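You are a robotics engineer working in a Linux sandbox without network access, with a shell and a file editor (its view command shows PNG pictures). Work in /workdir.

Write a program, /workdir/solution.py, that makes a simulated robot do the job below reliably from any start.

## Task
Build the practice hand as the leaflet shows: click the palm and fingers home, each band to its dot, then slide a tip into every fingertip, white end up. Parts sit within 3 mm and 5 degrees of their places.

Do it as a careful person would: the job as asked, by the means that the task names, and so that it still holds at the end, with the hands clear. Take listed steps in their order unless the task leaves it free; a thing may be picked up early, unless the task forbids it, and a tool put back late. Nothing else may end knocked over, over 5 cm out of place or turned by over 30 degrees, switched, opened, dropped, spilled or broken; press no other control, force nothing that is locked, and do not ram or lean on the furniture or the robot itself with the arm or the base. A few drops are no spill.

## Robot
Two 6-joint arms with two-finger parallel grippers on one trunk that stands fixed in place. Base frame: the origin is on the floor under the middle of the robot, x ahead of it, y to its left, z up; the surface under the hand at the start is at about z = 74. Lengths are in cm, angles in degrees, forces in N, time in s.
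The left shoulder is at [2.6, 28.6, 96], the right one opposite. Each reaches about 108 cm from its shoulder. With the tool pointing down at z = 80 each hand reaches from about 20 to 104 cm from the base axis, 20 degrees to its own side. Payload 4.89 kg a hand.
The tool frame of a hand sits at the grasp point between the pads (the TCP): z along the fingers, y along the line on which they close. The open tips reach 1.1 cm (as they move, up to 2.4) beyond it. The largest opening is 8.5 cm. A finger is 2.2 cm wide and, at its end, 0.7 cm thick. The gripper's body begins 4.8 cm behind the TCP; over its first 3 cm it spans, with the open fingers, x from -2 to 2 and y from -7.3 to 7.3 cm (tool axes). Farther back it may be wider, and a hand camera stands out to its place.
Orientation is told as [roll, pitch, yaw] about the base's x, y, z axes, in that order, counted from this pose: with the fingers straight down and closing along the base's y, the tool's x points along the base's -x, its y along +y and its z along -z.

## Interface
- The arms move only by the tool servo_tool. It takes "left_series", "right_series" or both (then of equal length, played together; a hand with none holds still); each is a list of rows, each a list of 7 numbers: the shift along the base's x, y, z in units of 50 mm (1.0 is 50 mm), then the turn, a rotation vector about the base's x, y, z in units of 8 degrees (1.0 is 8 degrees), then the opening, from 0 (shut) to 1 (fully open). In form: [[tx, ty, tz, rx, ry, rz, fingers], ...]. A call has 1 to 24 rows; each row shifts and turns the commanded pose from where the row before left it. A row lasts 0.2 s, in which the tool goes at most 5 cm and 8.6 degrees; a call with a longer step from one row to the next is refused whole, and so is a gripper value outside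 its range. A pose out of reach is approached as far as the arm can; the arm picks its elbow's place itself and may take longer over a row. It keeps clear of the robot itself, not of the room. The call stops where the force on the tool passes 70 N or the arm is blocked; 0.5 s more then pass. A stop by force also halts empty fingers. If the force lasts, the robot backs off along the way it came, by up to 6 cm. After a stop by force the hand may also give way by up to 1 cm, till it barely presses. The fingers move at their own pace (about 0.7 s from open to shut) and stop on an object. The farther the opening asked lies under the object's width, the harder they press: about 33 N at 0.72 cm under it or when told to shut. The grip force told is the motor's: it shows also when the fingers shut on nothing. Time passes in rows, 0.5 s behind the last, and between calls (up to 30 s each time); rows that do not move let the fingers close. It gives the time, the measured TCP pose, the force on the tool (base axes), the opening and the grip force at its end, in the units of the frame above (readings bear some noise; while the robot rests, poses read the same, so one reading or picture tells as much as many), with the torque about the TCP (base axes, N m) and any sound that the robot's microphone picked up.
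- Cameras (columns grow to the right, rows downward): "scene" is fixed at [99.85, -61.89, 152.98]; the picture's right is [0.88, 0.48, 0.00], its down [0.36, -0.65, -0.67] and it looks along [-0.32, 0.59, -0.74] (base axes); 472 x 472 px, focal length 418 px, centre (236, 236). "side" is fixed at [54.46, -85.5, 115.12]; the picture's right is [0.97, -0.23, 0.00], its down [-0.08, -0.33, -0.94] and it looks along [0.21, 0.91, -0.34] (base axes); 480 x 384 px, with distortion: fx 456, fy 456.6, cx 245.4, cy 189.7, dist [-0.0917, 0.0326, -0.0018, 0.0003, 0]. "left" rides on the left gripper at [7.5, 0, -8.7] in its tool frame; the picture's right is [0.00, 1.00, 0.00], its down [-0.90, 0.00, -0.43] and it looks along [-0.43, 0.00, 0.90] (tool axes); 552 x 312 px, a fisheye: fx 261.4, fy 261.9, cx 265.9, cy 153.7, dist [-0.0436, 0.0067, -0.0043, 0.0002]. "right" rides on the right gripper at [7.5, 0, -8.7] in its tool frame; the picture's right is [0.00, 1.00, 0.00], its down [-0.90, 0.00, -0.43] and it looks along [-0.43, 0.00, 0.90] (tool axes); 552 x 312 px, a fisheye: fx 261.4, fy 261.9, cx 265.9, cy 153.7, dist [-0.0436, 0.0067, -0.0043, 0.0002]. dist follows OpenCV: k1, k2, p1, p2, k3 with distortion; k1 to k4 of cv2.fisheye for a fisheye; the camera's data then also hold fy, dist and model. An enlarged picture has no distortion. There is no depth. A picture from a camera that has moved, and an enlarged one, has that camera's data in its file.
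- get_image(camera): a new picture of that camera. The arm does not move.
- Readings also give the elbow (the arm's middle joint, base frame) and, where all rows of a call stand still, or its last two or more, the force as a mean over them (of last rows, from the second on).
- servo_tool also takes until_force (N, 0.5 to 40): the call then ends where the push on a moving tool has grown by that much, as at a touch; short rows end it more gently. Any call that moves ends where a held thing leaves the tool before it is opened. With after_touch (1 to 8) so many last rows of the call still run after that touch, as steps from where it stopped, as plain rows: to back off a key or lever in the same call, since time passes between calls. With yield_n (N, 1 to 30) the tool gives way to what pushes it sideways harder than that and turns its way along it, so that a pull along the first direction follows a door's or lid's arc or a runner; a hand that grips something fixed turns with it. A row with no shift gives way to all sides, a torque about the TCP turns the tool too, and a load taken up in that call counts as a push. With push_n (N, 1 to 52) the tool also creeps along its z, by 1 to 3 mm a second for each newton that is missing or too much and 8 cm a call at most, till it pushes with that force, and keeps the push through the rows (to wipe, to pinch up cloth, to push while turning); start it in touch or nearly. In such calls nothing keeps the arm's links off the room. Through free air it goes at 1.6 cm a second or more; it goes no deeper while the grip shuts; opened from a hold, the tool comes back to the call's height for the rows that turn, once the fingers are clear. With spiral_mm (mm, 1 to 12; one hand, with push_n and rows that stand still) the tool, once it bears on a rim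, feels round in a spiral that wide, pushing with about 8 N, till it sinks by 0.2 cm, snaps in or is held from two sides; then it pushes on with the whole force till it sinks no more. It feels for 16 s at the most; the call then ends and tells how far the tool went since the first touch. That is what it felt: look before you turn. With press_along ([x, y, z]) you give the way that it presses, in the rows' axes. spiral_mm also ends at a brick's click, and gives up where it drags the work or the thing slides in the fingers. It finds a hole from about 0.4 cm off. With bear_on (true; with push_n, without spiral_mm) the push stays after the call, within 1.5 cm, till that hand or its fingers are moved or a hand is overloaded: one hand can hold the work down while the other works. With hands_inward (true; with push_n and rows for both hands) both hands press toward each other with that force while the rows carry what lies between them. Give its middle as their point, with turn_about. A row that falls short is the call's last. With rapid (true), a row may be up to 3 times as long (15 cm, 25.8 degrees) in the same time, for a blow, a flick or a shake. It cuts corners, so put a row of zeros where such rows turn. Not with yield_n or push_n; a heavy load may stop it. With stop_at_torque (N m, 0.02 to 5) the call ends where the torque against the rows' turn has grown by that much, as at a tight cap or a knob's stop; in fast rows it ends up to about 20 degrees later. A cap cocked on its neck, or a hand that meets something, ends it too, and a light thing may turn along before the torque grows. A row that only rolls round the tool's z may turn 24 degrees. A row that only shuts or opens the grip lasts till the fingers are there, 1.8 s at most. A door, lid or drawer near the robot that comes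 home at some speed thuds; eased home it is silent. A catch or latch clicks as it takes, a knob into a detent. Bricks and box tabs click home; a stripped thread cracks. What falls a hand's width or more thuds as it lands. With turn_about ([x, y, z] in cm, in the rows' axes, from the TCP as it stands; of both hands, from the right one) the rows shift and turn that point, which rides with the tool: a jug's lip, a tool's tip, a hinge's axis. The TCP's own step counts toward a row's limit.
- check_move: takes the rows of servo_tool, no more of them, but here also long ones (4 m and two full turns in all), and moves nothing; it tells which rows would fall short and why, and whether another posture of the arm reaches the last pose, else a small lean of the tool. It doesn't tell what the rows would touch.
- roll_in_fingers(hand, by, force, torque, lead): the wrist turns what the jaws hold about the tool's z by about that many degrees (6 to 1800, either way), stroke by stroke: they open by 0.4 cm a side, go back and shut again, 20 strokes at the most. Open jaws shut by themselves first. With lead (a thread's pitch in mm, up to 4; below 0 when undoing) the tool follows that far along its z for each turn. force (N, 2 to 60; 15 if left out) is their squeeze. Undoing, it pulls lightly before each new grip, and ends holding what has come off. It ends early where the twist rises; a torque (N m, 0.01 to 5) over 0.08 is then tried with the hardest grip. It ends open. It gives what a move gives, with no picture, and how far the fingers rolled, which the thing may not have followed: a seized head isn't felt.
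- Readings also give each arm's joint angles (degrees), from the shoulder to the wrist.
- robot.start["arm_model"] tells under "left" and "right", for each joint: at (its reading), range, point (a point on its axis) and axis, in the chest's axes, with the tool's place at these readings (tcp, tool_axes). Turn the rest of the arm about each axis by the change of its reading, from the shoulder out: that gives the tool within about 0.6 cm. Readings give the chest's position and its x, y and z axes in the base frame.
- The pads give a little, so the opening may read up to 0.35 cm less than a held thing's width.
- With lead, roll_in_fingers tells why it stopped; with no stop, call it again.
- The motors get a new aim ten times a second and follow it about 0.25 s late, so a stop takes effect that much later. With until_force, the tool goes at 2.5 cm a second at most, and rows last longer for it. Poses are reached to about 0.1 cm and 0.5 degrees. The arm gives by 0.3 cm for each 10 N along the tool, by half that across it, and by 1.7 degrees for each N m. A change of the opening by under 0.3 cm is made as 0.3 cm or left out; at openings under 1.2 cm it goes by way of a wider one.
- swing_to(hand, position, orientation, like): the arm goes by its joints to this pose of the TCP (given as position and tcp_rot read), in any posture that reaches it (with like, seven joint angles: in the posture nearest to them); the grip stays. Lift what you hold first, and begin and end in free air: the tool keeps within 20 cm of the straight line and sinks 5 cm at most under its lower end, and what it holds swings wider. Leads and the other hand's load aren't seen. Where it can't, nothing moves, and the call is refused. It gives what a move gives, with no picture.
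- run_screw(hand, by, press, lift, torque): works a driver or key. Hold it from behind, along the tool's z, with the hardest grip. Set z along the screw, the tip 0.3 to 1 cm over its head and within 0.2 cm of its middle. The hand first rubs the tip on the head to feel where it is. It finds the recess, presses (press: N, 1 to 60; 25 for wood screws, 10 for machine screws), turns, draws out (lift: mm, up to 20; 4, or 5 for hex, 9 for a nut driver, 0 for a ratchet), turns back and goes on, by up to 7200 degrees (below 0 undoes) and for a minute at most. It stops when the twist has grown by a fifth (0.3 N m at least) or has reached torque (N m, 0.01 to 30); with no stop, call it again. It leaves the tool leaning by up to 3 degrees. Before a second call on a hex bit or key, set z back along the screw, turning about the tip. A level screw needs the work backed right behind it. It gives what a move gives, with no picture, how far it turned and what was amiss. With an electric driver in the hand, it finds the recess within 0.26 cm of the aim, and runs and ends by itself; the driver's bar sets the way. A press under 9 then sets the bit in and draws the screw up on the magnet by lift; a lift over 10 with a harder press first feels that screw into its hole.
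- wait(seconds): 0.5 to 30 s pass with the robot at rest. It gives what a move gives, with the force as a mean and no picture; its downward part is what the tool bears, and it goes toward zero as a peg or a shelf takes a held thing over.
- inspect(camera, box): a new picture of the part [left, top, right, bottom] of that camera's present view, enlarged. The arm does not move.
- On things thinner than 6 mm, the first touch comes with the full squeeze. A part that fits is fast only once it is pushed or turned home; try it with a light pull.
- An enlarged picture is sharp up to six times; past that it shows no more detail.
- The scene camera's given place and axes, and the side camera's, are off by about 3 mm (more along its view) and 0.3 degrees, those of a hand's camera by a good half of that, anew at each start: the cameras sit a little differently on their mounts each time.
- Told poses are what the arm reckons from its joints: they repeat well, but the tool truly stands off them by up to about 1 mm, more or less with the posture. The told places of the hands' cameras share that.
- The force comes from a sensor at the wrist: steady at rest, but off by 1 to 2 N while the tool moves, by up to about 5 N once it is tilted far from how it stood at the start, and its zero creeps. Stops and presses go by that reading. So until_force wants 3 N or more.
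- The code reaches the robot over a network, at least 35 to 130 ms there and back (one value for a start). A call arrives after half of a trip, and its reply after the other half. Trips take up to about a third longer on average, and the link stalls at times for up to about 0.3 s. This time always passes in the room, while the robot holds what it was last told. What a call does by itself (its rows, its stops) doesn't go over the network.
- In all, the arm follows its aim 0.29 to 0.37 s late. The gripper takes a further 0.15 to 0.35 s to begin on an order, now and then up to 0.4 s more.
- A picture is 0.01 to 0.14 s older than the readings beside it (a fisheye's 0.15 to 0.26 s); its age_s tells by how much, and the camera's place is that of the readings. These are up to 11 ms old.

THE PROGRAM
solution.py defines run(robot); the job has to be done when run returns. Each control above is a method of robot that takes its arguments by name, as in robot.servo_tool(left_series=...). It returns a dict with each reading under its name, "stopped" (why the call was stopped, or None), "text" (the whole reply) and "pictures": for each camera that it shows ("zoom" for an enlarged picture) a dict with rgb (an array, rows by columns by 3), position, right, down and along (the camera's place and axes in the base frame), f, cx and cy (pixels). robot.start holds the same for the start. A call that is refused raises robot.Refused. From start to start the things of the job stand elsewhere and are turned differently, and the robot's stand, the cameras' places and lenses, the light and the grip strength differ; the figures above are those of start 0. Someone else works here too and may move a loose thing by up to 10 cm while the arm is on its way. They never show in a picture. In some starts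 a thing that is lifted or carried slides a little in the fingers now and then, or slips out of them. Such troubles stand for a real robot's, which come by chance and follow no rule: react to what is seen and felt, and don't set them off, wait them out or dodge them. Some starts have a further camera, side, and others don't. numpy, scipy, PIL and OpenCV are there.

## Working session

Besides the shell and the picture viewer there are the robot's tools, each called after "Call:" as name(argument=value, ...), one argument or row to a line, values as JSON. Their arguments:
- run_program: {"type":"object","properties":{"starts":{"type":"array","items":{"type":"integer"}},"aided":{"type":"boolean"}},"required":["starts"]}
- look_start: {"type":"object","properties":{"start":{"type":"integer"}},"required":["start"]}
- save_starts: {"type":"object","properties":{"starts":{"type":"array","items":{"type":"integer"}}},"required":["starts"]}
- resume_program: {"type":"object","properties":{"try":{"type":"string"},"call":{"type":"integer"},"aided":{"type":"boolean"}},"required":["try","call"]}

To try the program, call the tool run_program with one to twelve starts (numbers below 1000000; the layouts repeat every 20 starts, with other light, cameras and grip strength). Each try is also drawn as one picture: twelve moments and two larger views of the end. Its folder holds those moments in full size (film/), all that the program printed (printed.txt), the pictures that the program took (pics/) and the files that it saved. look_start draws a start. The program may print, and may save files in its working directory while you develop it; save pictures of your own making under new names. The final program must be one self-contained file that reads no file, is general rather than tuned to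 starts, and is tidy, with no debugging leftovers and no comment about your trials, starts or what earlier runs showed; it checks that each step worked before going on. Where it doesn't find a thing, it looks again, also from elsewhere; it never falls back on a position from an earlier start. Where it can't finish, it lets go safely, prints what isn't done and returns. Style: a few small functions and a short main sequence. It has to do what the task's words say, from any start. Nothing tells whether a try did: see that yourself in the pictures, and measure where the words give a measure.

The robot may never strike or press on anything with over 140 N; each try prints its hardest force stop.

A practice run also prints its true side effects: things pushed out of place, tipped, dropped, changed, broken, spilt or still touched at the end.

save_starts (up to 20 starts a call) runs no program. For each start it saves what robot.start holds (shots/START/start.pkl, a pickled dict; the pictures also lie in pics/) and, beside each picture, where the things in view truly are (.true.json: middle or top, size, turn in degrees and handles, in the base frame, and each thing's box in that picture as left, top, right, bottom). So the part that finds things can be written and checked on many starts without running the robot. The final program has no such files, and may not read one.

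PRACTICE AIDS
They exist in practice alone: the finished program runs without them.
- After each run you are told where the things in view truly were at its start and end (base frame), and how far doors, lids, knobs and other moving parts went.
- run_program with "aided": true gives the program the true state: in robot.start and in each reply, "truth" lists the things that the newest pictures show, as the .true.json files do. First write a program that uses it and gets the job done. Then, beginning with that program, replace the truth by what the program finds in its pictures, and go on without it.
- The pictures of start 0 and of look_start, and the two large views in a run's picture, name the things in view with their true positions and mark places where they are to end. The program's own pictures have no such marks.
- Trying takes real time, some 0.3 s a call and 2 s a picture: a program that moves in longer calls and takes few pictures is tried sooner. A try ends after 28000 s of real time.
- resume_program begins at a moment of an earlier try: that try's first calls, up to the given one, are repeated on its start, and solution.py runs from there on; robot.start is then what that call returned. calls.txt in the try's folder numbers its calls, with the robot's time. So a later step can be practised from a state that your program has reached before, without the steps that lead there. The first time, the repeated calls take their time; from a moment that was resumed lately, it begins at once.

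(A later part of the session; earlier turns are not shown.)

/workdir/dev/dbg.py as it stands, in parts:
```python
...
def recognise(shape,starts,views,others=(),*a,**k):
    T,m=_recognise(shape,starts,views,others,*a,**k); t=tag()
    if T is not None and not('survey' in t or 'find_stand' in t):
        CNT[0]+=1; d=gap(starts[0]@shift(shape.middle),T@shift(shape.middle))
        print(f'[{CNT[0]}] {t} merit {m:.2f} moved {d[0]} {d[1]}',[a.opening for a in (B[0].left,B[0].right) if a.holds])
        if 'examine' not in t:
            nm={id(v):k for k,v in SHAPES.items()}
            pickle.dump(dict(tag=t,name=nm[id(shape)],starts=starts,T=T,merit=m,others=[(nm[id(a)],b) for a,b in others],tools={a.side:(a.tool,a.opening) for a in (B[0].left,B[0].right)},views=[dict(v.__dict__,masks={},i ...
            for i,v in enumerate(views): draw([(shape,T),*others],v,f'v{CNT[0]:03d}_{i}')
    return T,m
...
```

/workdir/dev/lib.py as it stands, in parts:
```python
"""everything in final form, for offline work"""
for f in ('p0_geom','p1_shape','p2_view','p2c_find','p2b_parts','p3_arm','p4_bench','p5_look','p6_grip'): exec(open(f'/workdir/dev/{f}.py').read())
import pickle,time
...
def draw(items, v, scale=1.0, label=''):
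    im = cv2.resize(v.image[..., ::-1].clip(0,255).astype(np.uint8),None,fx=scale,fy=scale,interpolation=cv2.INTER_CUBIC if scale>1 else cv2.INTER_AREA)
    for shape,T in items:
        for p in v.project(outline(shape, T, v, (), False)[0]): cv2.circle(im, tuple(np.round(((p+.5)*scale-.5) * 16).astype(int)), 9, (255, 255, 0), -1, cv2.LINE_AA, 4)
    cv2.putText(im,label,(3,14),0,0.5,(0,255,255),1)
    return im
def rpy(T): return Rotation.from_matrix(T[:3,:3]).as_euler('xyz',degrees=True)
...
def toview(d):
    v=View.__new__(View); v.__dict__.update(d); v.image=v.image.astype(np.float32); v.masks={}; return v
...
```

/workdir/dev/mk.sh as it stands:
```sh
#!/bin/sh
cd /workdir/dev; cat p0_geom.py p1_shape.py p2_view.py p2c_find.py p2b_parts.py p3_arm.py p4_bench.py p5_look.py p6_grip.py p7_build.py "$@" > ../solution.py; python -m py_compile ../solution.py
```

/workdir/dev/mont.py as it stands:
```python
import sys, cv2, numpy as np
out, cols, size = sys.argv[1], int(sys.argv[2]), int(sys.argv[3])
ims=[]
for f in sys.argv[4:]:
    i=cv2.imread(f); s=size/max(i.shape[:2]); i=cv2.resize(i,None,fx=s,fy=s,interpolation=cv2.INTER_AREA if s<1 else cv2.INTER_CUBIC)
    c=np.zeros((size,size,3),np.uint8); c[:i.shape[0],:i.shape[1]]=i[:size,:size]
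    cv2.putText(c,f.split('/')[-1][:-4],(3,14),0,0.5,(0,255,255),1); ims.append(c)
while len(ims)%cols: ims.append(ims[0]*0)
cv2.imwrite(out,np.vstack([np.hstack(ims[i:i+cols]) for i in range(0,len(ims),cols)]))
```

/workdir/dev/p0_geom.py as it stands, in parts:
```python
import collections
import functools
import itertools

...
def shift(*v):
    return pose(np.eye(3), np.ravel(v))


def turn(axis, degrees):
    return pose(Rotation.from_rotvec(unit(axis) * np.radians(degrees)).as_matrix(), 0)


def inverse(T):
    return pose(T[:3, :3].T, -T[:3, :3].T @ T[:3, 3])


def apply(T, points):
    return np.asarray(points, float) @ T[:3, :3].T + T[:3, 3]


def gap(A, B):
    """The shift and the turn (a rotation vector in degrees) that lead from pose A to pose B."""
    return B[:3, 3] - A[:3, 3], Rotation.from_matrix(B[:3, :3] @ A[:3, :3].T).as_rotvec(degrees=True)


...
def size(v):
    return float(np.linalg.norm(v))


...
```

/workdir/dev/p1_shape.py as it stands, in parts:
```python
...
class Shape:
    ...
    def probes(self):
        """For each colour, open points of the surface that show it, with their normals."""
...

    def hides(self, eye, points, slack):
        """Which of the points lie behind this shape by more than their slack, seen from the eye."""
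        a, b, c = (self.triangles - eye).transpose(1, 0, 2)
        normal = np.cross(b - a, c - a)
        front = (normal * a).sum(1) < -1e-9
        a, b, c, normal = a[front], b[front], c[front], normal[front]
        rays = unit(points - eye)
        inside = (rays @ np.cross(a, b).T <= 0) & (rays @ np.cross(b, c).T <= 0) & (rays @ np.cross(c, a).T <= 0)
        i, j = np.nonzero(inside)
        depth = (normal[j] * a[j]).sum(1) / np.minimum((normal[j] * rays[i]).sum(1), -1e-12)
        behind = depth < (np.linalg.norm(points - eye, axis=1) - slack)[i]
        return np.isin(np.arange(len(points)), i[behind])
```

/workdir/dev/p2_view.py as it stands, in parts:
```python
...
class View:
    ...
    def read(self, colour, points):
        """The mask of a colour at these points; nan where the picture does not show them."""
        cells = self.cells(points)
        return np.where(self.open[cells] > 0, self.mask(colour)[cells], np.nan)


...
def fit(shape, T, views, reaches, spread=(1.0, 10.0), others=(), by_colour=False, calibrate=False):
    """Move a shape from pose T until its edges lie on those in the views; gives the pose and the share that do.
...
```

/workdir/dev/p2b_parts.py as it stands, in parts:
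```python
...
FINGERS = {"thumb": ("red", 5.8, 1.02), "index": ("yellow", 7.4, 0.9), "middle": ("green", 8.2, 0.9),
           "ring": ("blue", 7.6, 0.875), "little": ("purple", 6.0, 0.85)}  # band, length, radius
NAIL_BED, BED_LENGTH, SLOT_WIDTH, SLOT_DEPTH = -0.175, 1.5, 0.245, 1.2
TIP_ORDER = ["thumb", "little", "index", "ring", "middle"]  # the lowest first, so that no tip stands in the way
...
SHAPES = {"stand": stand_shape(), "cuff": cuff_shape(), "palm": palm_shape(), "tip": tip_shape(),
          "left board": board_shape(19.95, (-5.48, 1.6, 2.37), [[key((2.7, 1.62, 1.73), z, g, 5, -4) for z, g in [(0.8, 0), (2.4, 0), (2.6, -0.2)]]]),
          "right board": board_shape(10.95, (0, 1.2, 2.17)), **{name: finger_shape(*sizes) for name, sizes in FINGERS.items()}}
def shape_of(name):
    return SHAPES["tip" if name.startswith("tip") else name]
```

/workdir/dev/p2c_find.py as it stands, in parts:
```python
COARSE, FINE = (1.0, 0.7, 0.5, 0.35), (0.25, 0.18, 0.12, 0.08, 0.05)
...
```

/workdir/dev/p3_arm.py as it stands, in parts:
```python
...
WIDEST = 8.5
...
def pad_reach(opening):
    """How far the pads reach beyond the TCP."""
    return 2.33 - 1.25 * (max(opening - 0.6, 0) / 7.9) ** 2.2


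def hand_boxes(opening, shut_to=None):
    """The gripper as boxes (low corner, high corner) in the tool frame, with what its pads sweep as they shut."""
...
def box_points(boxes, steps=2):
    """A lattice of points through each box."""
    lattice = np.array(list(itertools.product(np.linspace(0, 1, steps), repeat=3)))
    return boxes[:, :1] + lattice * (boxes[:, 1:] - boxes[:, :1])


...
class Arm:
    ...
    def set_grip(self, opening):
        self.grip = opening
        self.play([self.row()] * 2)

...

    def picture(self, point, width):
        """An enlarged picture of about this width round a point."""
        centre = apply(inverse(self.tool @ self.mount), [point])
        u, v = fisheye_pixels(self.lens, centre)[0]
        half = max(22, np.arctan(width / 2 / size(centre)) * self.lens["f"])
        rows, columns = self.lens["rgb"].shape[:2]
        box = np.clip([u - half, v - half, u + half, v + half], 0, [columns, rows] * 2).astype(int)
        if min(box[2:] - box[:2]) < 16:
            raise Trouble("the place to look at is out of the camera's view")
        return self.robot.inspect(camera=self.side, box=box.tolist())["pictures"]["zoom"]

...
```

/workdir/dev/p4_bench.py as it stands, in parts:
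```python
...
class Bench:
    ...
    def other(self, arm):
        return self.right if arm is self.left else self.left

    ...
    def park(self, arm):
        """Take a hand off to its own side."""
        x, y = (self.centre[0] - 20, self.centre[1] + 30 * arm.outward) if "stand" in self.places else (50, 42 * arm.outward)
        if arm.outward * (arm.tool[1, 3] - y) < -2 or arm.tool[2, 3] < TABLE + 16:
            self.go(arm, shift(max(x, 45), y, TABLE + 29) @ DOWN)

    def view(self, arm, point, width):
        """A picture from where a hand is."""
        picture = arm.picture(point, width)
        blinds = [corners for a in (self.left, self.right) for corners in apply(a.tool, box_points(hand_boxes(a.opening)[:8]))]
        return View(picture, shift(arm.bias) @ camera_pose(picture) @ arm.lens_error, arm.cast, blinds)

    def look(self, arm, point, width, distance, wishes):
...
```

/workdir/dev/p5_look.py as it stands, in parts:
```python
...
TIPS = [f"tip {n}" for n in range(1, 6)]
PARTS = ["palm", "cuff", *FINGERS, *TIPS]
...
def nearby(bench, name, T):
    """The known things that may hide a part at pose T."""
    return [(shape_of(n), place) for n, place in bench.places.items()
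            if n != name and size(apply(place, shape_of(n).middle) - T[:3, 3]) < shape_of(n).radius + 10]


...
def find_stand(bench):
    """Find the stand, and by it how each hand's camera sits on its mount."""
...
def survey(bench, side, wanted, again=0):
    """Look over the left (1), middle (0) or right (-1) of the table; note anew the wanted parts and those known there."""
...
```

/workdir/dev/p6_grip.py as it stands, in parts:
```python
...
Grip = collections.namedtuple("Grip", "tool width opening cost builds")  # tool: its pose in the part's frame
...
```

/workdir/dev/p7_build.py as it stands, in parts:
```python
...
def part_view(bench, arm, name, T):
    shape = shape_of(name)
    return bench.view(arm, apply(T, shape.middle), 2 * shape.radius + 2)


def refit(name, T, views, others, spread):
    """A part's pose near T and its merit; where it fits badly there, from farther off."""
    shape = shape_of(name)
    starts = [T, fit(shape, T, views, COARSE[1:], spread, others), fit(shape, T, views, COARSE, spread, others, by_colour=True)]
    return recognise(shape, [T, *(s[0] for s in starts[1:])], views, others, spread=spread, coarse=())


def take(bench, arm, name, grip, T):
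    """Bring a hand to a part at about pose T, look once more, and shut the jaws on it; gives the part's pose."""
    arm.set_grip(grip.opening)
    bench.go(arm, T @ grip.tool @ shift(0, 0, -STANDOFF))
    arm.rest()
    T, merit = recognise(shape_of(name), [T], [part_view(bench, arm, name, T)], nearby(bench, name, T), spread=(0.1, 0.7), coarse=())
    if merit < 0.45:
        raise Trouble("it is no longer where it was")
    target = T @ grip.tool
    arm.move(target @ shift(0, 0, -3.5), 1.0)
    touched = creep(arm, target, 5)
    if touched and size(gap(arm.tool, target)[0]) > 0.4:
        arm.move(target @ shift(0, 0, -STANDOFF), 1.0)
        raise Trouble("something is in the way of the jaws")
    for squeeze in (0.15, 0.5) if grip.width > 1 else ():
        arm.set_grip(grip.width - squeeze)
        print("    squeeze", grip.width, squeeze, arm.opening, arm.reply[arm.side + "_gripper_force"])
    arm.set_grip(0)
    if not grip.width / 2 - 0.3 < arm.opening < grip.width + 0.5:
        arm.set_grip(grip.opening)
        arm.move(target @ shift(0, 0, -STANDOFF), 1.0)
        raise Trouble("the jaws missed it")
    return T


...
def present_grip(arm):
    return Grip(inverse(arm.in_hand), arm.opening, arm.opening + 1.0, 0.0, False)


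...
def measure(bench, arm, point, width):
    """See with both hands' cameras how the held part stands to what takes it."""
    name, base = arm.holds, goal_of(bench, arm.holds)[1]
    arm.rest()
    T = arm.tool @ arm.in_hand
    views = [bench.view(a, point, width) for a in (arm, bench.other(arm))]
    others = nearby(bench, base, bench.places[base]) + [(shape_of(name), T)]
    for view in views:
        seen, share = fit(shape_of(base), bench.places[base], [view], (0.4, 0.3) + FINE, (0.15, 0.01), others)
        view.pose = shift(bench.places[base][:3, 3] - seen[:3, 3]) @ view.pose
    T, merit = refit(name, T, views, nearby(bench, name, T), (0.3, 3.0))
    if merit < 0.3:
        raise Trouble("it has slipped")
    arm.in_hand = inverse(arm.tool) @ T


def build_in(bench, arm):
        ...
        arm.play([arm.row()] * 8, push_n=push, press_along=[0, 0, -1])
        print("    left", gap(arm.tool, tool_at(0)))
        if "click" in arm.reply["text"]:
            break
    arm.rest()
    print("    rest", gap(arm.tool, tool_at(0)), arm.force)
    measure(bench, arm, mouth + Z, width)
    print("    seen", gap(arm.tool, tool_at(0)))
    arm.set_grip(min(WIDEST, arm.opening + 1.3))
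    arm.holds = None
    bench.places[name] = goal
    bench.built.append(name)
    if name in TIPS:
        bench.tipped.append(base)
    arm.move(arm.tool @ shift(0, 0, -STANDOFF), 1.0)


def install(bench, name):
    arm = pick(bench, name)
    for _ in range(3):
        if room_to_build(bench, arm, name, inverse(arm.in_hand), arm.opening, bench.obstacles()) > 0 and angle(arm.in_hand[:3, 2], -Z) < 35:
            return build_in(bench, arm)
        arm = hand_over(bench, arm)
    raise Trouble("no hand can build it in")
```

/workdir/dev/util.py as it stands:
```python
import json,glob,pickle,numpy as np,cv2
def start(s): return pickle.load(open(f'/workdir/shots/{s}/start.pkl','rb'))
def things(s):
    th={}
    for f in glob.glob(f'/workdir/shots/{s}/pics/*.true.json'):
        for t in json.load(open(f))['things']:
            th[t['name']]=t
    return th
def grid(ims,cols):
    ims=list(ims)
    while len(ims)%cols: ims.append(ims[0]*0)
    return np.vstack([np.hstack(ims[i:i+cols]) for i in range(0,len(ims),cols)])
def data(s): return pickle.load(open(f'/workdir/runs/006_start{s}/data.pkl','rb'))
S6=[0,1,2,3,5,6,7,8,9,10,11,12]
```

Call:
run_program(
  starts=[13,0],
  aided=true,
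)

```text
start 13: the program ran to its end; ended at 117 s after 69 calls; force stops 0; side effects: none; picture: runs/012_start13/film.png
truly, at the start (base frame, cm): hand stand middle [73.3, -1.0, 77.1], turned -90.0 degrees; gold wrist cuff middle [72.3, 44.0, 75.1], turned 2.0 degrees; long french tip middle [74.9, -21.0, 77.0], turned -102.0 degrees; long french tip middle [73.9, -25.9, 77.0], turned -102.0 degrees; long french tip middle [73.1, -30.8, 77.0], turned -102.0 degrees; long french tip middle [72.1, -35.7, 77.0], turned -102.0 degrees; long french tip middle [70.9, -40.6, 77.0], turned -102.0 degrees; practice palm middle [77.6, 25.4, 79.7], turned -26.0 degrees; practice thumb middle [60.1, 26.1, 75.8], turned -82.0 degrees; index finger middle [63.8, 18.2, 79.4], turned -90.0 degrees; middle finger middle [63.8, 23.2, 79.8], turned -90.0 degrees; ring finger middle [63.8, 38.2, 79.5], turned -90.0 degrees; little finger middle [63.8, 28.2, 78.7], turned -90.0 degrees; left practice hand parts board middle [69.3, 28.2, 75.3], turned -90.0 degrees; right practice hand parts board middle [73.0, -30.8, 75.1], turned -102.0 degrees
truly, at the end (base frame, cm): hand stand middle [73.3, -1.0, 77.1], turned -90.0 degrees; gold wrist cuff middle [66.6, 50.5, 75.1], turned 2.0 degrees; long french tip middle [74.9, -21.0, 77.0], turned -102.0 degrees; long french tip middle [73.9, -25.9, 77.0], turned -102.0 degrees; long french tip middle [73.1, -30.8, 77.0], turned -102.0 degrees; long french tip middle [72.1, -35.7, 77.0], turned -102.0 degrees; long french tip middle [70.9, -40.6, 77.0], turned -102.0 degrees; practice palm middle [77.6, 25.4, 79.7], turned -26.0 degrees; practice thumb middle [60.1, 26.1, 75.8], turned -82.0 degrees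; index finger middle [63.8, 18.2, 79.4], turned -90.0 degrees; middle finger middle [63.8, 23.2, 79.8], turned -90.0 degrees; ring finger middle [63.8, 38.2, 79.5], turned -90.0 degrees; little finger middle [63.8, 28.2, 78.7], turned -90.0 degrees; left practice hand parts board middle [69.3, 28.2, 75.3], turned -90.0 degrees; right practice hand parts board middle [73.0, -30.8, 75.1], turned -102.0 degrees; left pump dispenser parts board middle [84.8, 26.2, 43.2], turned -90.0 degrees
===== cuff
[1] pick/examine merit 0.90 moved [-0.03 -0.    0.03] [-0.   -0.06 -0.17] []
[2] pick/take merit 0.00 moved [-0.01 -0.08 -0.06] [ 0.02 -0.01  0.  ] []
Traceback (most recent call last):
  File "solution.py", line 1199, in run
    print('=====',n); install(b,n)
                      ~~~~~~~^^^^^
  File "solution.py", line 1151, in install
    arm = pick(bench, name)
  File "solution.py", line 1042, in pick
    T = take(bench, arm, name, grip, bench.places[name])
  File "solution.py", line 1007, in take
    raise Trouble("it is no longer where it was")
<run_path>.Trouble: it is no longer where it was

start 0: the program ran to its end; ended at 231 s after 129 calls; force stops 0; side effects: hand palm is still touched; picture: runs/012_start0/film.png
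truly, at the start (base frame, cm): hand stand middle [78.3, -1.0, 77.1], turned -90.0 degrees; gold wrist cuff middle [80.9, 37.3, 75.9], turned -129.0 degrees; long french tip middle [79.6, -19.1, 77.0], turned -90.0 degrees; long french tip middle [79.6, -24.1, 77.0], turned -90.0 degrees; long french tip middle [79.7, -29.1, 77.0], turned -90.0 degrees; long french tip middle [79.7, -34.1, 77.0], turned -90.0 degrees; long french tip middle [79.5, -39.1, 77.0], turned -90.0 degrees; practice palm middle [83.4, 23.4, 76.5], turned -31.0 degrees; practice thumb middle [57.2, 30.7, 75.0], turned 13.0 degrees; index finger middle [67.8, 17.7, 79.4], turned -89.0 degrees; middle finger middle [67.7, 22.7, 79.8], turned -89.0 degrees; ring finger middle [67.3, 37.7, 79.5], turned -89.0 degrees; little finger middle [67.6, 27.7, 78.7], turned -89.0 degrees; right practice hand parts board middle [79.6, -29.1, 75.1], turned -90.0 degrees; left practice hand parts board middle [73.1, 27.8, 75.3], turned -89.0 degrees
truly, at the end (base frame, cm): hand stand middle [78.3, -1.0, 77.1], turned -90.0 degrees; gold wrist cuff middle [78.3, -1.0, 76.7], turned -90.0 degrees; long french tip middle [79.6, -19.1, 77.0], turned -90.0 degrees; long french tip middle [79.6, -24.1, 77.0], turned -90.0 degrees; long french tip middle [79.7, -29.1, 77.0], turned -90.0 degrees; long french tip middle [79.7, -34.1, 77.0], turned -90.0 degrees; long french tip middle [79.5, -39.1, 77.0], turned -90.0 degrees; practice palm middle [63.4, -1.2, 87.0], turned -6.0 degrees; practice thumb middle [57.2, 30.7, 75.0], turned 13.0 degrees; index finger middle [67.8, 17.7, 79.4], turned -89.0 degrees; middle finger middle [67.7, 22.7, 79.8], turned -89.0 degrees; ring finger middle [67.3, 37.7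, 79.5], turned -89.0 degrees; little finger middle [67.6, 27.7, 78.7], turned -89.0 degrees; left practice hand parts board middle [73.1, 27.8, 75.3], turned -89.0 degrees; right practice hand parts board middle [79.6, -29.1, 75.1], turned -90.0 degrees
===== cuff
[1] pick/examine merit 0.92 moved [-0.    0.    0.07] [-0.18  0.06  0.15] []
[2] pick/take merit 0.87 moved [-0.01 -0.01 -0.03] [-0.    0.05 -0.01] []
  t123 pick/take/creep left 12 {'until_force': 5} went [ 0.01  0.   -3.47] at [80.75 37.33 77.52] F [-0.4  0.4  0.1] open 6.05 0.1 
    squeeze 4.6 0.15 4.51 2.6
    squeeze 4.6 0.5 4.51 17.1
  t128 pick/take left 2 {} went [-0.01  0.    0.01] at [80.75 37.33 77.53] F [-0.7  0.4  0.3] open 4.51 31.4 
[3] pick/check_hold merit 0.92 moved [0.01 0.02 0.01] [-0.09  0.07 -0.  ] [4.51]
[4] build_in/measure merit 0.82 moved [-0.03 -0.02 -0.02] [ 0.14  0.17 -0.11] [4.51]
[5] build_in/measure merit 0.83 moved [-0.02 -0.02 -0.01] [-0.02 -0.06  0.03] [4.51]
  t152 build_in/creep left 36 {'until_force': 5} went [-0.02 -0.05 -5.23] at [78.32 -0.94 78.34] F [-1.   1.1  3.8] open 4.51 32.1 
  t154 build_in left 8 {'push_n': 5, 'press_along': [0, 0, -1]} went [ 0.01 -0.01  0.  ] at [78.33 -0.95 78.34] F [-1.1  1.2  4. ] open 4.51 31.5 
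    left (array([-0.  ,  0.03, -0.01]), array([-0.02, -0.04, -0.33]))
    rest (array([-0.01,  0.03, -0.01]), array([-0.02, -0.04, -0.33])) [-1.   1.   3.9]
[6] build_in/measure merit 0.76 moved [0.02 0.03 0.01] [ 0.27 -0.12  0.09] [4.51]
    seen (array([-0.03,  0.  , -0.02]), array([-0.29,  0.18, -0.42]))
===== palm
[7] pick/examine merit 0.86 moved [0.03 0.01 0.07] [-0.21  0.08 -0.11] []
[8] pick/take merit 0.82 moved [0.01 0.   0.04] [-0.1  -0.04  0.01] []
  t205 pick/take/creep left 12 {'until_force': 5} went [-0.22 -0.13 -3.47] at [86.97 27.04 77.25] F [-0.1  0.1  0.1] open 6.47 0.0 
    squeeze 5.25 0.15 5.15 1.1
    squeeze 5.25 0.5 4.93 8.3
  t209 pick/take left 2 {} went [-0.01  0.02  0.07] at [86.97 27.06 77.36] F [-0.2  0.4  2.7] open 4.48 26.6 
[9] pick/check_hold merit 0.48 moved [-0.37  0.17 -0.02] [ 2.86  1.02 -1.54] [4.48]
[10] hand_over/check_hold merit 0.52 moved [-0.05  0.1   0.01] [ 0.04 -0.28  0.61] [4.48]
[11] hand_over/take merit 0.23 moved [0.02 0.07 0.07] [-0.15  0.17 -0.04] [4.48]
Traceback (most recent call last):
  File "solution.py", line 1199, in run
    print('=====',n); install(b,n)
                      ~~~~~~~^^^^^
  File "solution.py", line 1155, in install
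    arm = hand_over(bench, arm)
  File "solution.py", line 1083, in hand_over
    T = take(bench, taker, name, grip, giver.tool @ giver.in_hand)
  File "solution.py", line 1007, in take
    raise Trouble("it is no longer where it was")
<run_path>.Trouble: it is no longer where it was
```

```bash
cd /workdir/runs/012_start0; python ../../dev/mont.py /workdir/v/a.jpg 4 400 v008_0.jpg v009_0.jpg v010_0.jpg v011_0.jpg
```

```text
(no output)
```

View /workdir/v/a.jpg

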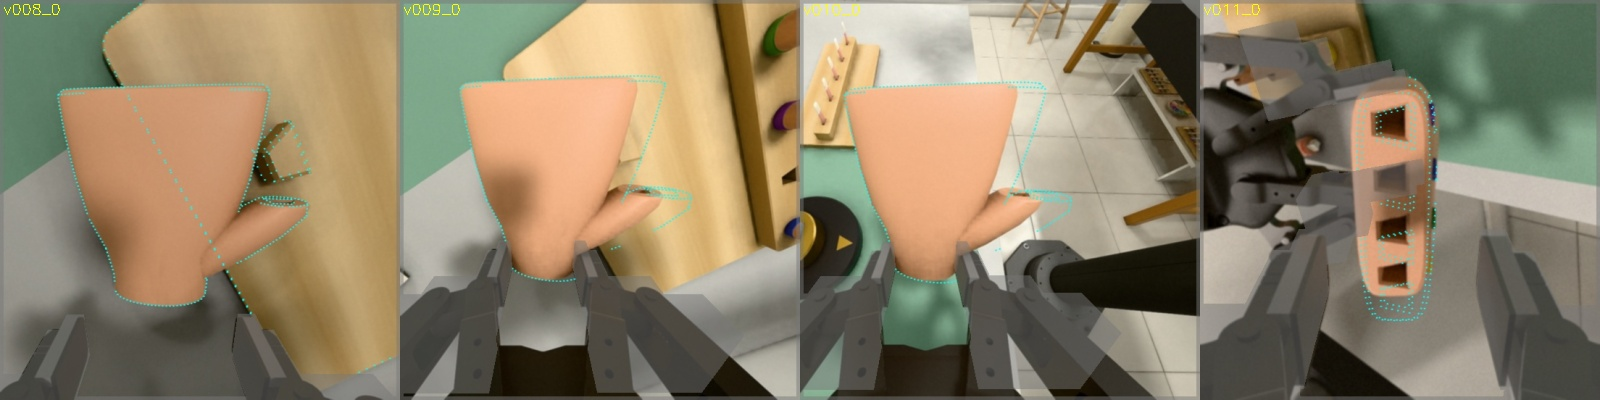

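```bash
cd /workdir/dev; sed -i "s/'p6_grip')/'p6_grip','p7_build')/" lib.py; cat >> lib.py <<'EOF'
def rec(run,n):
    d=pickle.load(open(f'/workdir/runs/{run}/v{n:03d}.pkl','rb')); d['views']=[toview(v) for v in d['views']]; d['others']=[(SHAPES[a],b) for a,b in d['others']]; return d
EOF
cat > t_q.py <<'EOF'
from lib import *
ims=[]
d8=rec('012_start0',8); print('before',rpy(inverse(d8['T'])@d8['tools']['left'][0]),(inverse(d8['T'])@d8['tools']['left'][0])[:3,3])
for run,n in (('012_start0',9),('012_start0',10),('011_start13',8)):
    d=rec(run,n); sh=SHAPES['palm']; tool=d['tools']['left'][0]; res=[]
    for tw in range(-45,46,15) if n!=8 else (0,):
      for ty in (0,) if n!=8 else (-6,-3,0,3,6):
        T=d['starts'][0]@turn(Z,tw)@shift(0,0,8)@turn(Y,ty)@shift(0,0,-8)
        for bc in (0,1):
            T1=fit(sh,T,d['views'],COARSE[1:],(0.5,10),by_colour=bc)[0]
            T1,s=fit(sh,T1,d['views'],FINE,(.5,10)); res.append((s,tw,bc,T1))
    res.sort(key=lambda r:-r[0])
    for s,tw,bc,T in res[:5]: print(n,round(s,2),tw,bc,gap(d['starts'][0],T)[1]@T[:3,:3],(inverse(T)@tool)[:3,3],(inverse(T)@tool)[:3,1])
    ims.append(draw([(sh,res[0][3])],d['views'][0]))
cv2.imwrite('/workdir/v/a.jpg',np.hstack([cv2.resize(i,(500,500)) for i in ims]))
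EOF
python t_q.py
```

```text
before [ 178.828  -89.825 -168.938] [6.242 1.122 0.125]
9 0.59 -15 1 [ -2.587   0.469 -11.616] [ 2.334  1.496 -0.153] [-0.37   0.928  0.043]
9 0.53 0 1 [ -1.222 -11.46   -3.101] [ 0.913  0.816 -0.493] [-0.222  0.973  0.062]
9 0.51 15 1 [  4.08  -17.086  11.423] [ 0.166 -0.832 -0.576] [ 0.018  0.999 -0.046]
9 0.49 15 0 [ -0.711 -12.988  -1.823] [ 0.532  0.733 -0.433] [-0.2    0.978  0.057]
9 0.46 0 0 [-1.095 -1.792 -3.074] [ 1.497  0.103 -0.083] [-0.227  0.973  0.027]
10 0.54 0 0 [ 1.455 -3.513  4.697] [ 1.145 -0.27  -0.144] [-0.134  0.991  0.011]
10 0.54 15 1 [  4.535 -11.137  12.206] [ 0.515 -0.744 -0.396] [-0.004  0.999 -0.032]
10 0.52 0 1 [0.235 0.028 0.548] [ 1.315 -0.084 -0.008] [-0.207  0.978  0.022]
10 0.51 -15 0 [0.258 0.046 0.641] [ 1.303 -0.102 -0.003] [-0.205  0.979  0.021]
10 0.51 15 0 [ 1.801 -4.577  5.561] [ 1.08  -0.314 -0.184] [-0.119  0.993  0.008]
8 0.42 0 0 [ 0.418  0.109 -0.079] [-0.078  0.331  9.006] [1.    0.004 0.011]
8 0.38 0 0 [ 0.522  1.45  -0.027] [-0.062  0.318  8.997] [0.999 0.004 0.034]
8 0.38 0 0 [ 0.043 -1.965  0.38 ] [0.016 0.301 8.996] [ 1.    -0.004 -0.025]
8 0.37 0 1 [-0.157 -1.34  -0.64 ] [0.078 0.311 9.014] [ 1.     0.014 -0.014]
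8 0.36 0 0 [-0.002 -1.8    0.212] [0.023 0.307 9.002] [ 1.    -0.001 -0.022]
```

View /workdir/v/a.jpg

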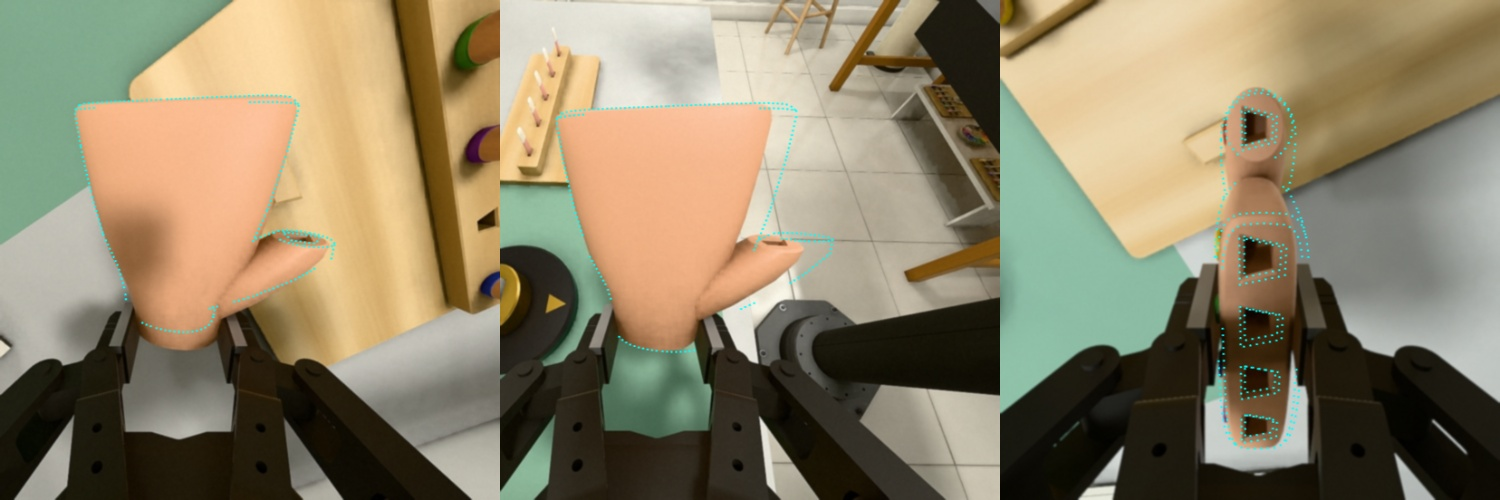

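```bash
cd /workdir/dev; python - <<'EOF'
s=open('p1_shape.py').read()
s=s.replace('''    def hides(self''','''    def squashed(self, centre, axis, factor):
        """This shape as a grip leaves it: narrower along an axis."""
        def squash(points):
            return points - (1 - factor) * ((points - centre) @ axis)[..., None] * axis

        shape = copy.copy(self)
        shape.edges = np.concatenate([squash(self.edges[:, :2]), self.edges[:, 2:]], 1)
        shape.triangles = squash(self.triangles)
        shape.probes = {colour: (squash(points), normals) for colour, (points, normals) in self.probes.items()}
        return shape

    def hides(self''')
open('p1_shape.py','w').write(s)
s=open('p0_geom.py').read()
s=s.replace("import collections\n","import collections\nimport copy\n")
open('p0_geom.py','w').write(s)
EOF
cat > t_q.py <<'EOF'
from lib import *
ims=[]
for run,n in (('012_start0',9),('012_start0',10),('011_start13',8)):
    d=rec(run,n); tool=d['tools']['left'][0]; res=[]
    T0=d['starts'][0] if n!=10 else tool@inverse(rec(run,9)['tools']['left'][0])@rec(run,9)['starts'][0]
    h=inverse(T0)@tool
    for f in (1,.95,.9,.87,.84,.81,.78,.75):
        sh=SHAPES['palm'].squashed(h[:3,3],h[:3,1],f)
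        T1=fit(sh,T0,d['views'],COARSE[2:],(0.3,3))[0]
        T1,s=fit(sh,T1,d['views'],FINE,(.3,3)); res.append((s,f,T1,sh))
    res.sort(key=lambda r:-r[0])
    for s,f,T,sh in res[:4]: print(n,round(s,2),f,d['tools']['left'][1],gap(T0,T)[1]@T[:3,:3],(inverse(T)@tool)[:3,3]-h[:3,3])
    ims.append(draw([(res[0][3],res[0][2])],d['views'][0]))
cv2.imwrite('/workdir/v/a.jpg',np.hstack([cv2.resize(i,(500,500)) for i in ims]))
EOF
python t_q.py
```

```text
9 0.84 0.87 4.48 [-0.515 -0.573 -0.077] [ 0.057  0.093 -0.057]
9 0.75 0.84 4.48 [-0.085  1.676  2.793] [ 0.101 -0.111  0.029]
9 0.66 0.9 4.48 [-0.566 -3.968 -0.379] [-0.126  0.152 -0.18 ]
9 0.65 0.81 4.48 [-0.076  5.328  3.064] [ 0.198 -0.13   0.139]
10 0.83 0.87 4.48 [-0.398 -0.715 -0.166] [ 0.017  0.088 -0.005]
10 0.76 0.84 4.48 [-0.275  1.891  1.079] [ 0.075 -0.018  0.092]
10 0.71 0.9 4.48 [-0.419 -4.022 -0.693] [-0.154  0.151 -0.123]
10 0.69 0.81 4.48 [-0.014  5.292  2.852] [ 0.155 -0.117  0.19 ]
8 0.67 0.81 2.52 [0.095 0.064 0.056] [0.036 0.033 0.056]
8 0.58 0.78 2.52 [0.864 0.057 0.014] [ 0.046 -0.087 -0.069]
8 0.57 0.87 2.52 [0.282 1.043 0.026] [-0.001  0.04   0.067]
8 0.56 0.84 2.52 [0.125 0.292 0.01 ] [0.019 0.041 0.068]
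```

View /workdir/v/a.jpg

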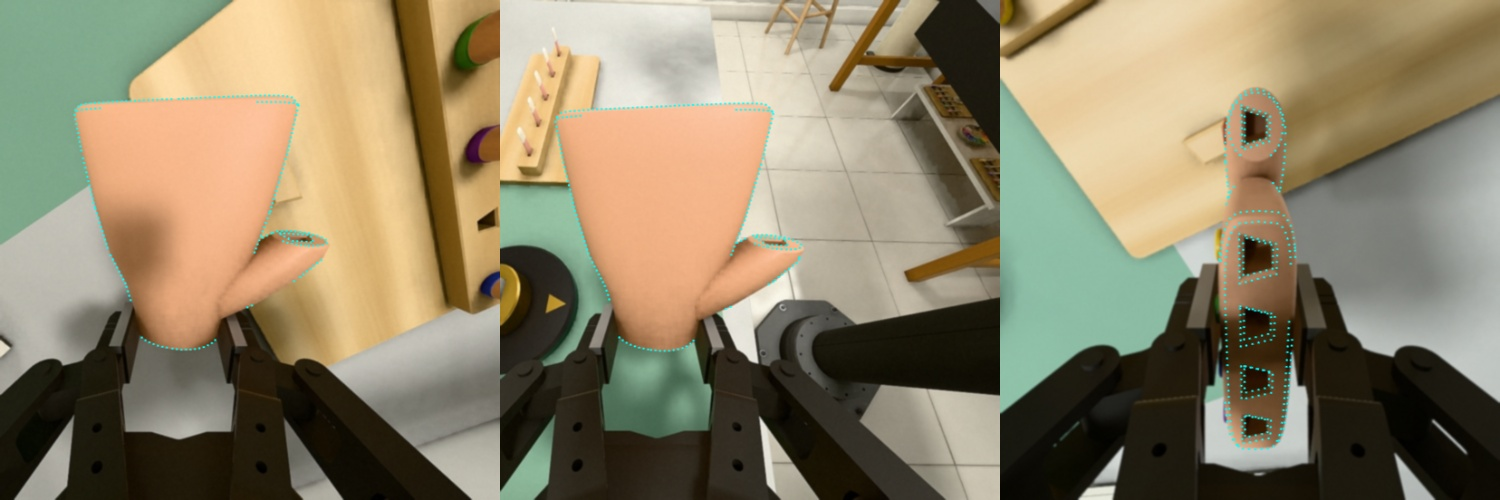

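```bash
cd /workdir/dev
python - <<'EOF'
s=open('p3_arm.py').read()
s=s.replace('''    def picture(self''','''    def load(self):
        """The shape of the held part; the rubber ones give in the grip."""
        shape, tool = shape_of(self.holds), inverse(self.in_hand)
        x, y, z = apply(self.in_hand, shape.skin).T
        between = y[(abs(x) < 1.1) & (abs(z - pad_reach(self.opening) + 1.9) < 1.9)]
        if self.holds not in RUBBER or len(between) < 5:
            return shape
        return shape.squashed(tool[:3, 3], tool[:3, 1], np.clip((self.opening + 0.05) / np.ptp(between), 0.5, 1))

    def picture(self''')
open('p3_arm.py','w').write(s)
s=open('p2b_parts.py').read()
s=s.replace("NAIL_BED, BED","RUBBER = (\"palm\", *FINGERS)\nNAIL_BED, BED",1)
open('p2b_parts.py','w').write(s)
s=open('p4_bench.py').read()
s=s.replace('''        blinds = [corners for a in (self.left, self.right) for corners in apply(a.tool, box_points(hand_boxes(a.opening)[:8]))]
''','''        blinds = [corners for a in (self.left, self.right) for corners in apply(a.tool, box_points(hand_boxes(a.opening)[:8]))
                  if size(corners.mean(0) - picture["position"]) < size(point - picture["position"]) + 2]
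''')
open('p4_bench.py','w').write(s)
s=open('p7_build.py').read()
s=s.replace('''def refit(name, T, views, others, spread):''','''def refit(shape, T, views, others, spread):''').replace('''    shape = shape_of(name)
    starts = [T, fit''','''    starts = [T, fit''')
s=s.replace("refit(name,","refit(arm.load(),").replace("[(shape_of(name), T)]","[(arm.load(), T)]")
s=s.replace("    T, merit = recognise(shape_of(name), [T], [part_view(bench, arm, name, T)], nearby(bench, name, T), spread=(0.1, 0.7), coarse=())",
"    shape = bench.other(arm).load() if bench.other(arm).holds == name else shape_of(name)\n    T, merit = refit(shape, T, [part_view(bench, arm, name, T)], nearby(bench, name, T), (0.1, 0.7))")
s=s.replace('''    for squeeze in (0.15, 0.5) if grip.width > 1 else ():
        arm.set_grip(grip.width - squeeze)
        print("    squeeze", grip.width, squeeze, arm.opening, arm.reply[arm.side + "_gripper_force"])
''','')
s=s.replace("return Grip(inverse(arm.in_hand), arm.opening, arm.opening + 1.0, 0.0, False)","return Grip(inverse(arm.in_hand), arm.opening, min(WIDEST, arm.opening + 1.8), 0.0, False)")
s=s.replace("arm.set_grip(min(WIDEST, arm.opening + 1.3))","arm.set_grip(min(WIDEST, arm.opening + 1.5))")
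open('p7_build.py','w').write(s)
s=open('dbg.py').read()
s=s.replace("nm={id(v):k for k,v in SHAPES.items()}","nm={id(v.corners):k for k,v in SHAPES.items()}").replace("nm[id(shape)],","nm[id(shape.corners)],squash=(shape.edges,shape.triangles),").replace("nm[id(a)]","nm[id(a.corners)]")
open('dbg.py','w').write(s)
EOF
cat > e4.py <<'EOF'
def run(robot):
    b=Bench(robot)
    try:
        find_stand(b)
        survey(b,1,PARTS[:7]); survey(b,-1,TIPS)
        for n in ['cuff','palm',*FINGERS,'tip 1','tip 2']:
            print('=====',n)
            for k in range(3):
                try: install(b,n); break
                except Trouble as e:
                    print('TROUBLE',e)
                    if b.left.holds or b.right.holds or k==2: raise
        for a in (b.left,b.right): b.park(a)
    except Exception: traceback.print_exc(file=sys.stdout)
EOF
./mk.sh dbg.py e4.py
```

```text
(no output)
```

Call:
run_program(
  starts=[13,0],
  aided=true,
)

```text
start 13: the program ran to its end; ended at 614 s after 347 calls; force stops 0; side effects: hand little is still touched; picture: runs/013_start13/film.png
truly, at the start (base frame, cm): hand stand middle [73.3, -1.0, 77.1], turned -90.0 degrees; gold wrist cuff middle [72.3, 44.0, 75.1], turned 2.0 degrees; long french tip middle [74.9, -21.0, 77.0], turned -102.0 degrees; long french tip middle [73.9, -25.9, 77.0], turned -102.0 degrees; long french tip middle [73.1, -30.8, 77.0], turned -102.0 degrees; long french tip middle [72.1, -35.7, 77.0], turned -102.0 degrees; long french tip middle [70.9, -40.6, 77.0], turned -102.0 degrees; practice palm middle [77.6, 25.4, 79.7], turned -26.0 degrees; practice thumb middle [60.1, 26.1, 75.8], turned -82.0 degrees; index finger middle [63.8, 18.2, 79.4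], turned -90.0 degrees; middle finger middle [63.8, 23.2, 79.8], turned -90.0 degrees; ring finger middle [63.8, 38.2, 79.5], turned -90.0 degrees; little finger middle [63.8, 28.2, 78.7], turned -90.0 degrees; left practice hand parts board middle [69.3, 28.2, 75.3], turned -90.0 degrees; right practice hand parts board middle [73.0, -30.8, 75.1], turned -102.0 degrees
truly, at the end (base frame, cm): hand stand middle [73.3, -1.0, 77.1], turned -90.0 degrees; gold wrist cuff middle [73.3, -1.0, 76.7], turned -90.0 degrees; long french tip middle [74.9, -21.0, 77.0], turned -102.0 degrees; long french tip middle [73.9, -25.9, 77.0], turned -102.0 degrees; long french tip middle [73.1, -30.8, 77.0], turned -102.0 degrees; long french tip middle [72.1, -35.7, 77.0], turned -102.0 degrees; long french tip middle [70.9, -40.6, 77.0], turned -102.0 degrees; practice palm middle [73.3, 0.3, 82.7], turned -91.0 degrees; practice thumb middle [73.4, 4.8, 85.2], turned -91.0 degrees; index finger middle [73.4, 2.3, 90.6], turned -90.0 degrees; middle finger middle [73.3, 0.1, 91.0], turned -90.0 degrees; ring finger middle [56.6, -4.8, 74.9], turned 102.0 degrees; little finger middle [73.3, -4.2, 93.1], turned -90.0 degrees; right practice hand parts board middle [73.0, -30.8, 75.1], turned -102.0 degrees; practice hand leaflet middle [110.5, -3.3, 87.3], turned -109.0 degrees; left practice hand parts board middle [69.2, 28.2, 75.3], turned -90.0 degrees
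9] at [73.32 -2.34 95.59] F [-0.1 -1.2  0.8] open 1.68 42.9 stopped in row 8 (left hand): FORCE's line, as far along as the tool got
  t550 build_in left 8 {'push_n': 8, 'press_along': [0, 0, -1]} went [-0.01 -0.02 -0.03] at [73.31 -2.36 95.56] F [-1.3 -0.4  7.4] open 1.68 42.6 
    left (array([-0.03,  0.  , -1.34]), array([-0.07,  0.1 , -0.76]))
  t553 build_in left 8 {'push_n': 15, 'press_along': [0, 0, -1]} went [-0.02 -0.01 -0.02] at [73.29 -2.37 95.54] F [-2.3  0.  14.7] open 1.68 41.7 
    left (array([-0.01,  0.01, -1.32]), array([-0.06,  0.2 , -0.76]))
  t555 build_in left 8 {'push_n': 22, 'press_along': [0, 0, -1]} went [-0.01  0.02  0.01] at [73.28 -2.35 95.55] F [-3.7  0.5 22.2] open 1.68 42.6 
    left (array([ 0.  , -0.01, -1.33]), array([-0.06,  0.2 , -0.76]))
  t557 build_in left 8 {'push_n': 30, 'press_along': [0, 0, -1]} went [-0.01 -0.01 -0.02] at [73.27 -2.36 95.53] F [-4.6  1.4 30.9] open 1.68 42.5 
    left (array([ 0.01,  0.  , -1.31]), array([-0.14,  0.41, -0.76]))
  t559 build_in left 8 {'push_n': 38, 'press_along': [0, 0, -1]} went [ 0.04 -0.04 -0.02] at [73.31 -2.4  95.51] F [-5.9  1.2 36.9] open 1.68 43.0 
    left (array([-0.03,  0.04, -1.29]), array([-0.05,  0.3 , -0.76]))
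    rest (array([-0.03,  0.04, -1.29]), array([-0.05,  0.3 , -0.76])) [-5.8  1.  36.8]
[39] build_in/measure merit 0.70 moved [-0.1  -0.02  0.  ] [0.44 0.86 2.9 ] [1.68]
    seen (array([ 0.  ,  0.09, -1.29]), array([-0.51, -0.56, -3.66]))
===== little
[40] pick/examine merit 0.82 moved [-0.01 -0.03 -0.05] [0.02 0.1  0.18] []
[41] pick/take merit 0.95 moved [-0.03 -0.02 -0.18] [0.34 0.07 0.02] []
  t599 pick/take/creep left 12 {'until_force': 5} went [-0.02  0.07 -3.49] at [63.72 27.84 81.26] F [-0.7 -0.7  0.2] open 3.2 0.1 
  t600 pick/take left 2 {} went [0.01 0.01 0.03] at [63.73 27.85 81.29] F [ 0.1 -0.7  0.8] open 1.09 43.0 
[42] pick/check_hold merit 0.83 moved [-0.05 -0.13 -0.16] [ 0.55 -0.07  0.3 ] [1.09]
[43] build_in/measure merit 0.13 moved [ 0.    0.07 -0.24] [-1.    0.34 -0.53] [1.63]
TROUBLE it has slipped
Traceback (most recent call last):
  File "solution.py", line 1221, in run
    try: install(b,n); break
         ~~~~~~~^^^^^
  File "solution.py", line 1174, in install
    return build_in(bench, arm)
  File "solution.py", line 1148, in build_in
    measure(bench, arm, mouth + Z, width)
    ~~~~~~~^^^^^^^^^^^^^^^^^^^^^^^^^^^^^^
  File "solution.py", line 1131, in measure
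    raise Trouble("it has slipped")
<run_path>.Trouble: it has slipped

start 0: the program ran to its end; ended at 596 s after 324 calls; force stops 0; side effects: hand ring is still touched; picture: runs/013_start0/film.png
truly, at the start (base frame, cm): hand stand middle [78.3, -1.0, 77.1], turned -90.0 degrees; gold wrist cuff middle [80.9, 37.3, 75.9], turned -129.0 degrees; long french tip middle [79.6, -19.1, 77.0], turned -90.0 degrees; long french tip middle [79.6, -24.1, 77.0], turned -90.0 degrees; long french tip middle [79.7, -29.1, 77.0], turned -90.0 degrees; long french tip middle [79.7, -34.1, 77.0], turned -90.0 degrees; long french tip middle [79.5, -39.1, 77.0], turned -90.0 degrees; practice palm middle [83.4, 23.4, 76.5], turned -31.0 degrees; practice thumb middle [57.2, 30.7, 75.0], turned 13.0 degrees; index finger middle [67.8, 17.7, 79.4], turned -89.0 degrees; middle finger middle [67.7, 22.7, 79.8], turned -89.0 degrees; ring finger middle [67.3, 37.7, 79.5], turned -89.0 degrees; little finger middle [67.6, 27.7, 78.7], turned -89.0 degrees; right practice hand parts board middle [79.6, -29.1, 75.1], turned -90.0 degrees; left practice hand parts board middle [73.1, 27.8, 75.3], turned -89.0 degrees
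truly, at the end (base frame, cm): hand stand middle [78.3, -1.0, 77.1], turned -90.0 degrees; gold wrist cuff middle [78.3, -1.0, 76.7], turned -90.0 degrees; long french tip middle [79.6, -19.1, 77.0], turned -90.0 degrees; long french tip middle [79.6, -24.1, 77.0], turned -90.0 degrees; long french tip middle [79.7, -29.1, 77.0], turned -90.0 degrees; long french tip middle [79.7, -34.1, 77.0], turned -90.0 degrees; long french tip middle [79.5, -39.1, 77.0], turned -90.0 degrees; practice palm middle [78.3, 0.3, 82.7], turned -90.0 degrees; practice thumb middle [78.3, 4.8, 85.2], turned -90.0 degrees; index finger middle [78.3, 2.3, 90.6], turned -92.0 degrees; middle finger middle [78.3, 0.1, 91.0], turned -91.0 degrees; ring finger middle [78.3, -1.9, 94.0], turned 88.0 degrees; little finger middle [67.6, 27.7, 78.7], turned -89.0 degrees; right practice hand parts board middle [79.6, -29.1, 75.1], turned -90.0 degrees; practice hand leaflet middle [112.7, 4.6, 87.3], turned -86.0 degrees; left practice hand parts board middle [73.1, 27.8, 75.3], turned -89.0 degrees
6 -0.26 94.88] F [-0.1 -0.1  0.9] open 1.71 32.5 stopped in row 15 (left hand): FORCE's line, as far along as the tool got
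  t531 build_in left 8 {'push_n': 8, 'press_along': [0, 0, -1]} went [ 0.01 -0.02 -0.01] at [78.27 -0.28 94.87] F [-0.3  0.4  7.2] open 1.71 33.0 
    left (array([ 0.02,  0.03, -0.11]), array([-0.17,  0.2 , -0.17]))
  t534 build_in left 8 {'push_n': 15, 'press_along': [0, 0, -1]} went [ 0.01  0.07 -0.11] at [78.28 -0.21 94.76] F [-1.6  1.1 14.1] open 1.71 32.9 heard: snap
    left (array([ 0.01, -0.04,  0.  ]), array([-0.07,  0.2 , -0.47]))
  t536 build_in left 8 {'push_n': 22, 'press_along': [0, 0, -1]} went [0. 0. 0.] at [78.28 -0.21 94.76] F [-2.5  1.5 20.9] open 1.71 32.9 
    left (array([ 0.01, -0.04,  0.  ]), array([-0.07,  0.3 , -0.37]))
  t538 build_in left 8 {'push_n': 30, 'press_along': [0, 0, -1]} went [ 0.    0.   -0.01] at [78.28 -0.21 94.75] F [-3.4  2.4 29.6] open 1.71 32.9 
    left (array([ 0.01, -0.04,  0.01]), array([-0.06,  0.5 , -0.17]))
  t541 build_in left 8 {'push_n': 38, 'press_along': [0, 0, -1]} went [ 0.   -0.04 -0.62] at [78.28 -0.25 94.13] F [-3.2  2.2 34.7] open 1.76 33.2 
    left (array([ 0.01, -0.  ,  0.63]), array([-0.17,  0.4 , -0.27]))
    rest (array([ 0.01, -0.  ,  0.63]), array([-0.17,  0.4 , -0.27])) [-3.1  2.1 34.7]
[36] build_in/measure merit 0.58 moved [-0.04 -0.08  0.15] [ 0.02  0.46 -1.1 ] [1.76]
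    seen (array([0.03, 0.08, 0.48]), array([-0.19, -0.06,  0.83]))
===== ring
[37] pick/examine merit 0.73 moved [-0.02 -0.02  0.07] [ -0.2   -0.14 178.88] []
[38] pick/take merit 0.56 moved [-0.    0.05 -0.08] [-0.09  0.07  0.07] []
  t575 pick/take/creep left 12 {'until_force': 5} went [-0.01 -0.01 -3.49] at [67.31 38.02 82.99] F [-0.1 -0.1 -0.3] open 3.25 0.1 
  t577 pick/take left 2 {} went [0.   0.   0.02] at [67.31 38.02 83.01] F [-0.1  0.2  0.1] open 1.15 33.0 
[39] pick/check_hold merit 0.67 moved [ 0.03  0.23 -0.35] [-1.6   0.27  2.38] [1.15]
[40] build_in/measure merit 0.12 moved [ 0.03  0.21 -0.18] [-2.49 -1.32 -0.61] [1.68]
TROUBLE it has slipped
Traceback (most recent call last):
  File "solution.py", line 1221, in run
    try: install(b,n); break
         ~~~~~~~^^^^^
  File "solution.py", line 1174, in install
    return build_in(bench, arm)
  File "solution.py", line 1148, in build_in
    measure(bench, arm, mouth + Z, width)
    ~~~~~~~^^^^^^^^^^^^^^^^^^^^^^^^^^^^^^
  File "solution.py", line 1131, in measure
    raise Trouble("it has slipped")
<run_path>.Trouble: it has slipped
```

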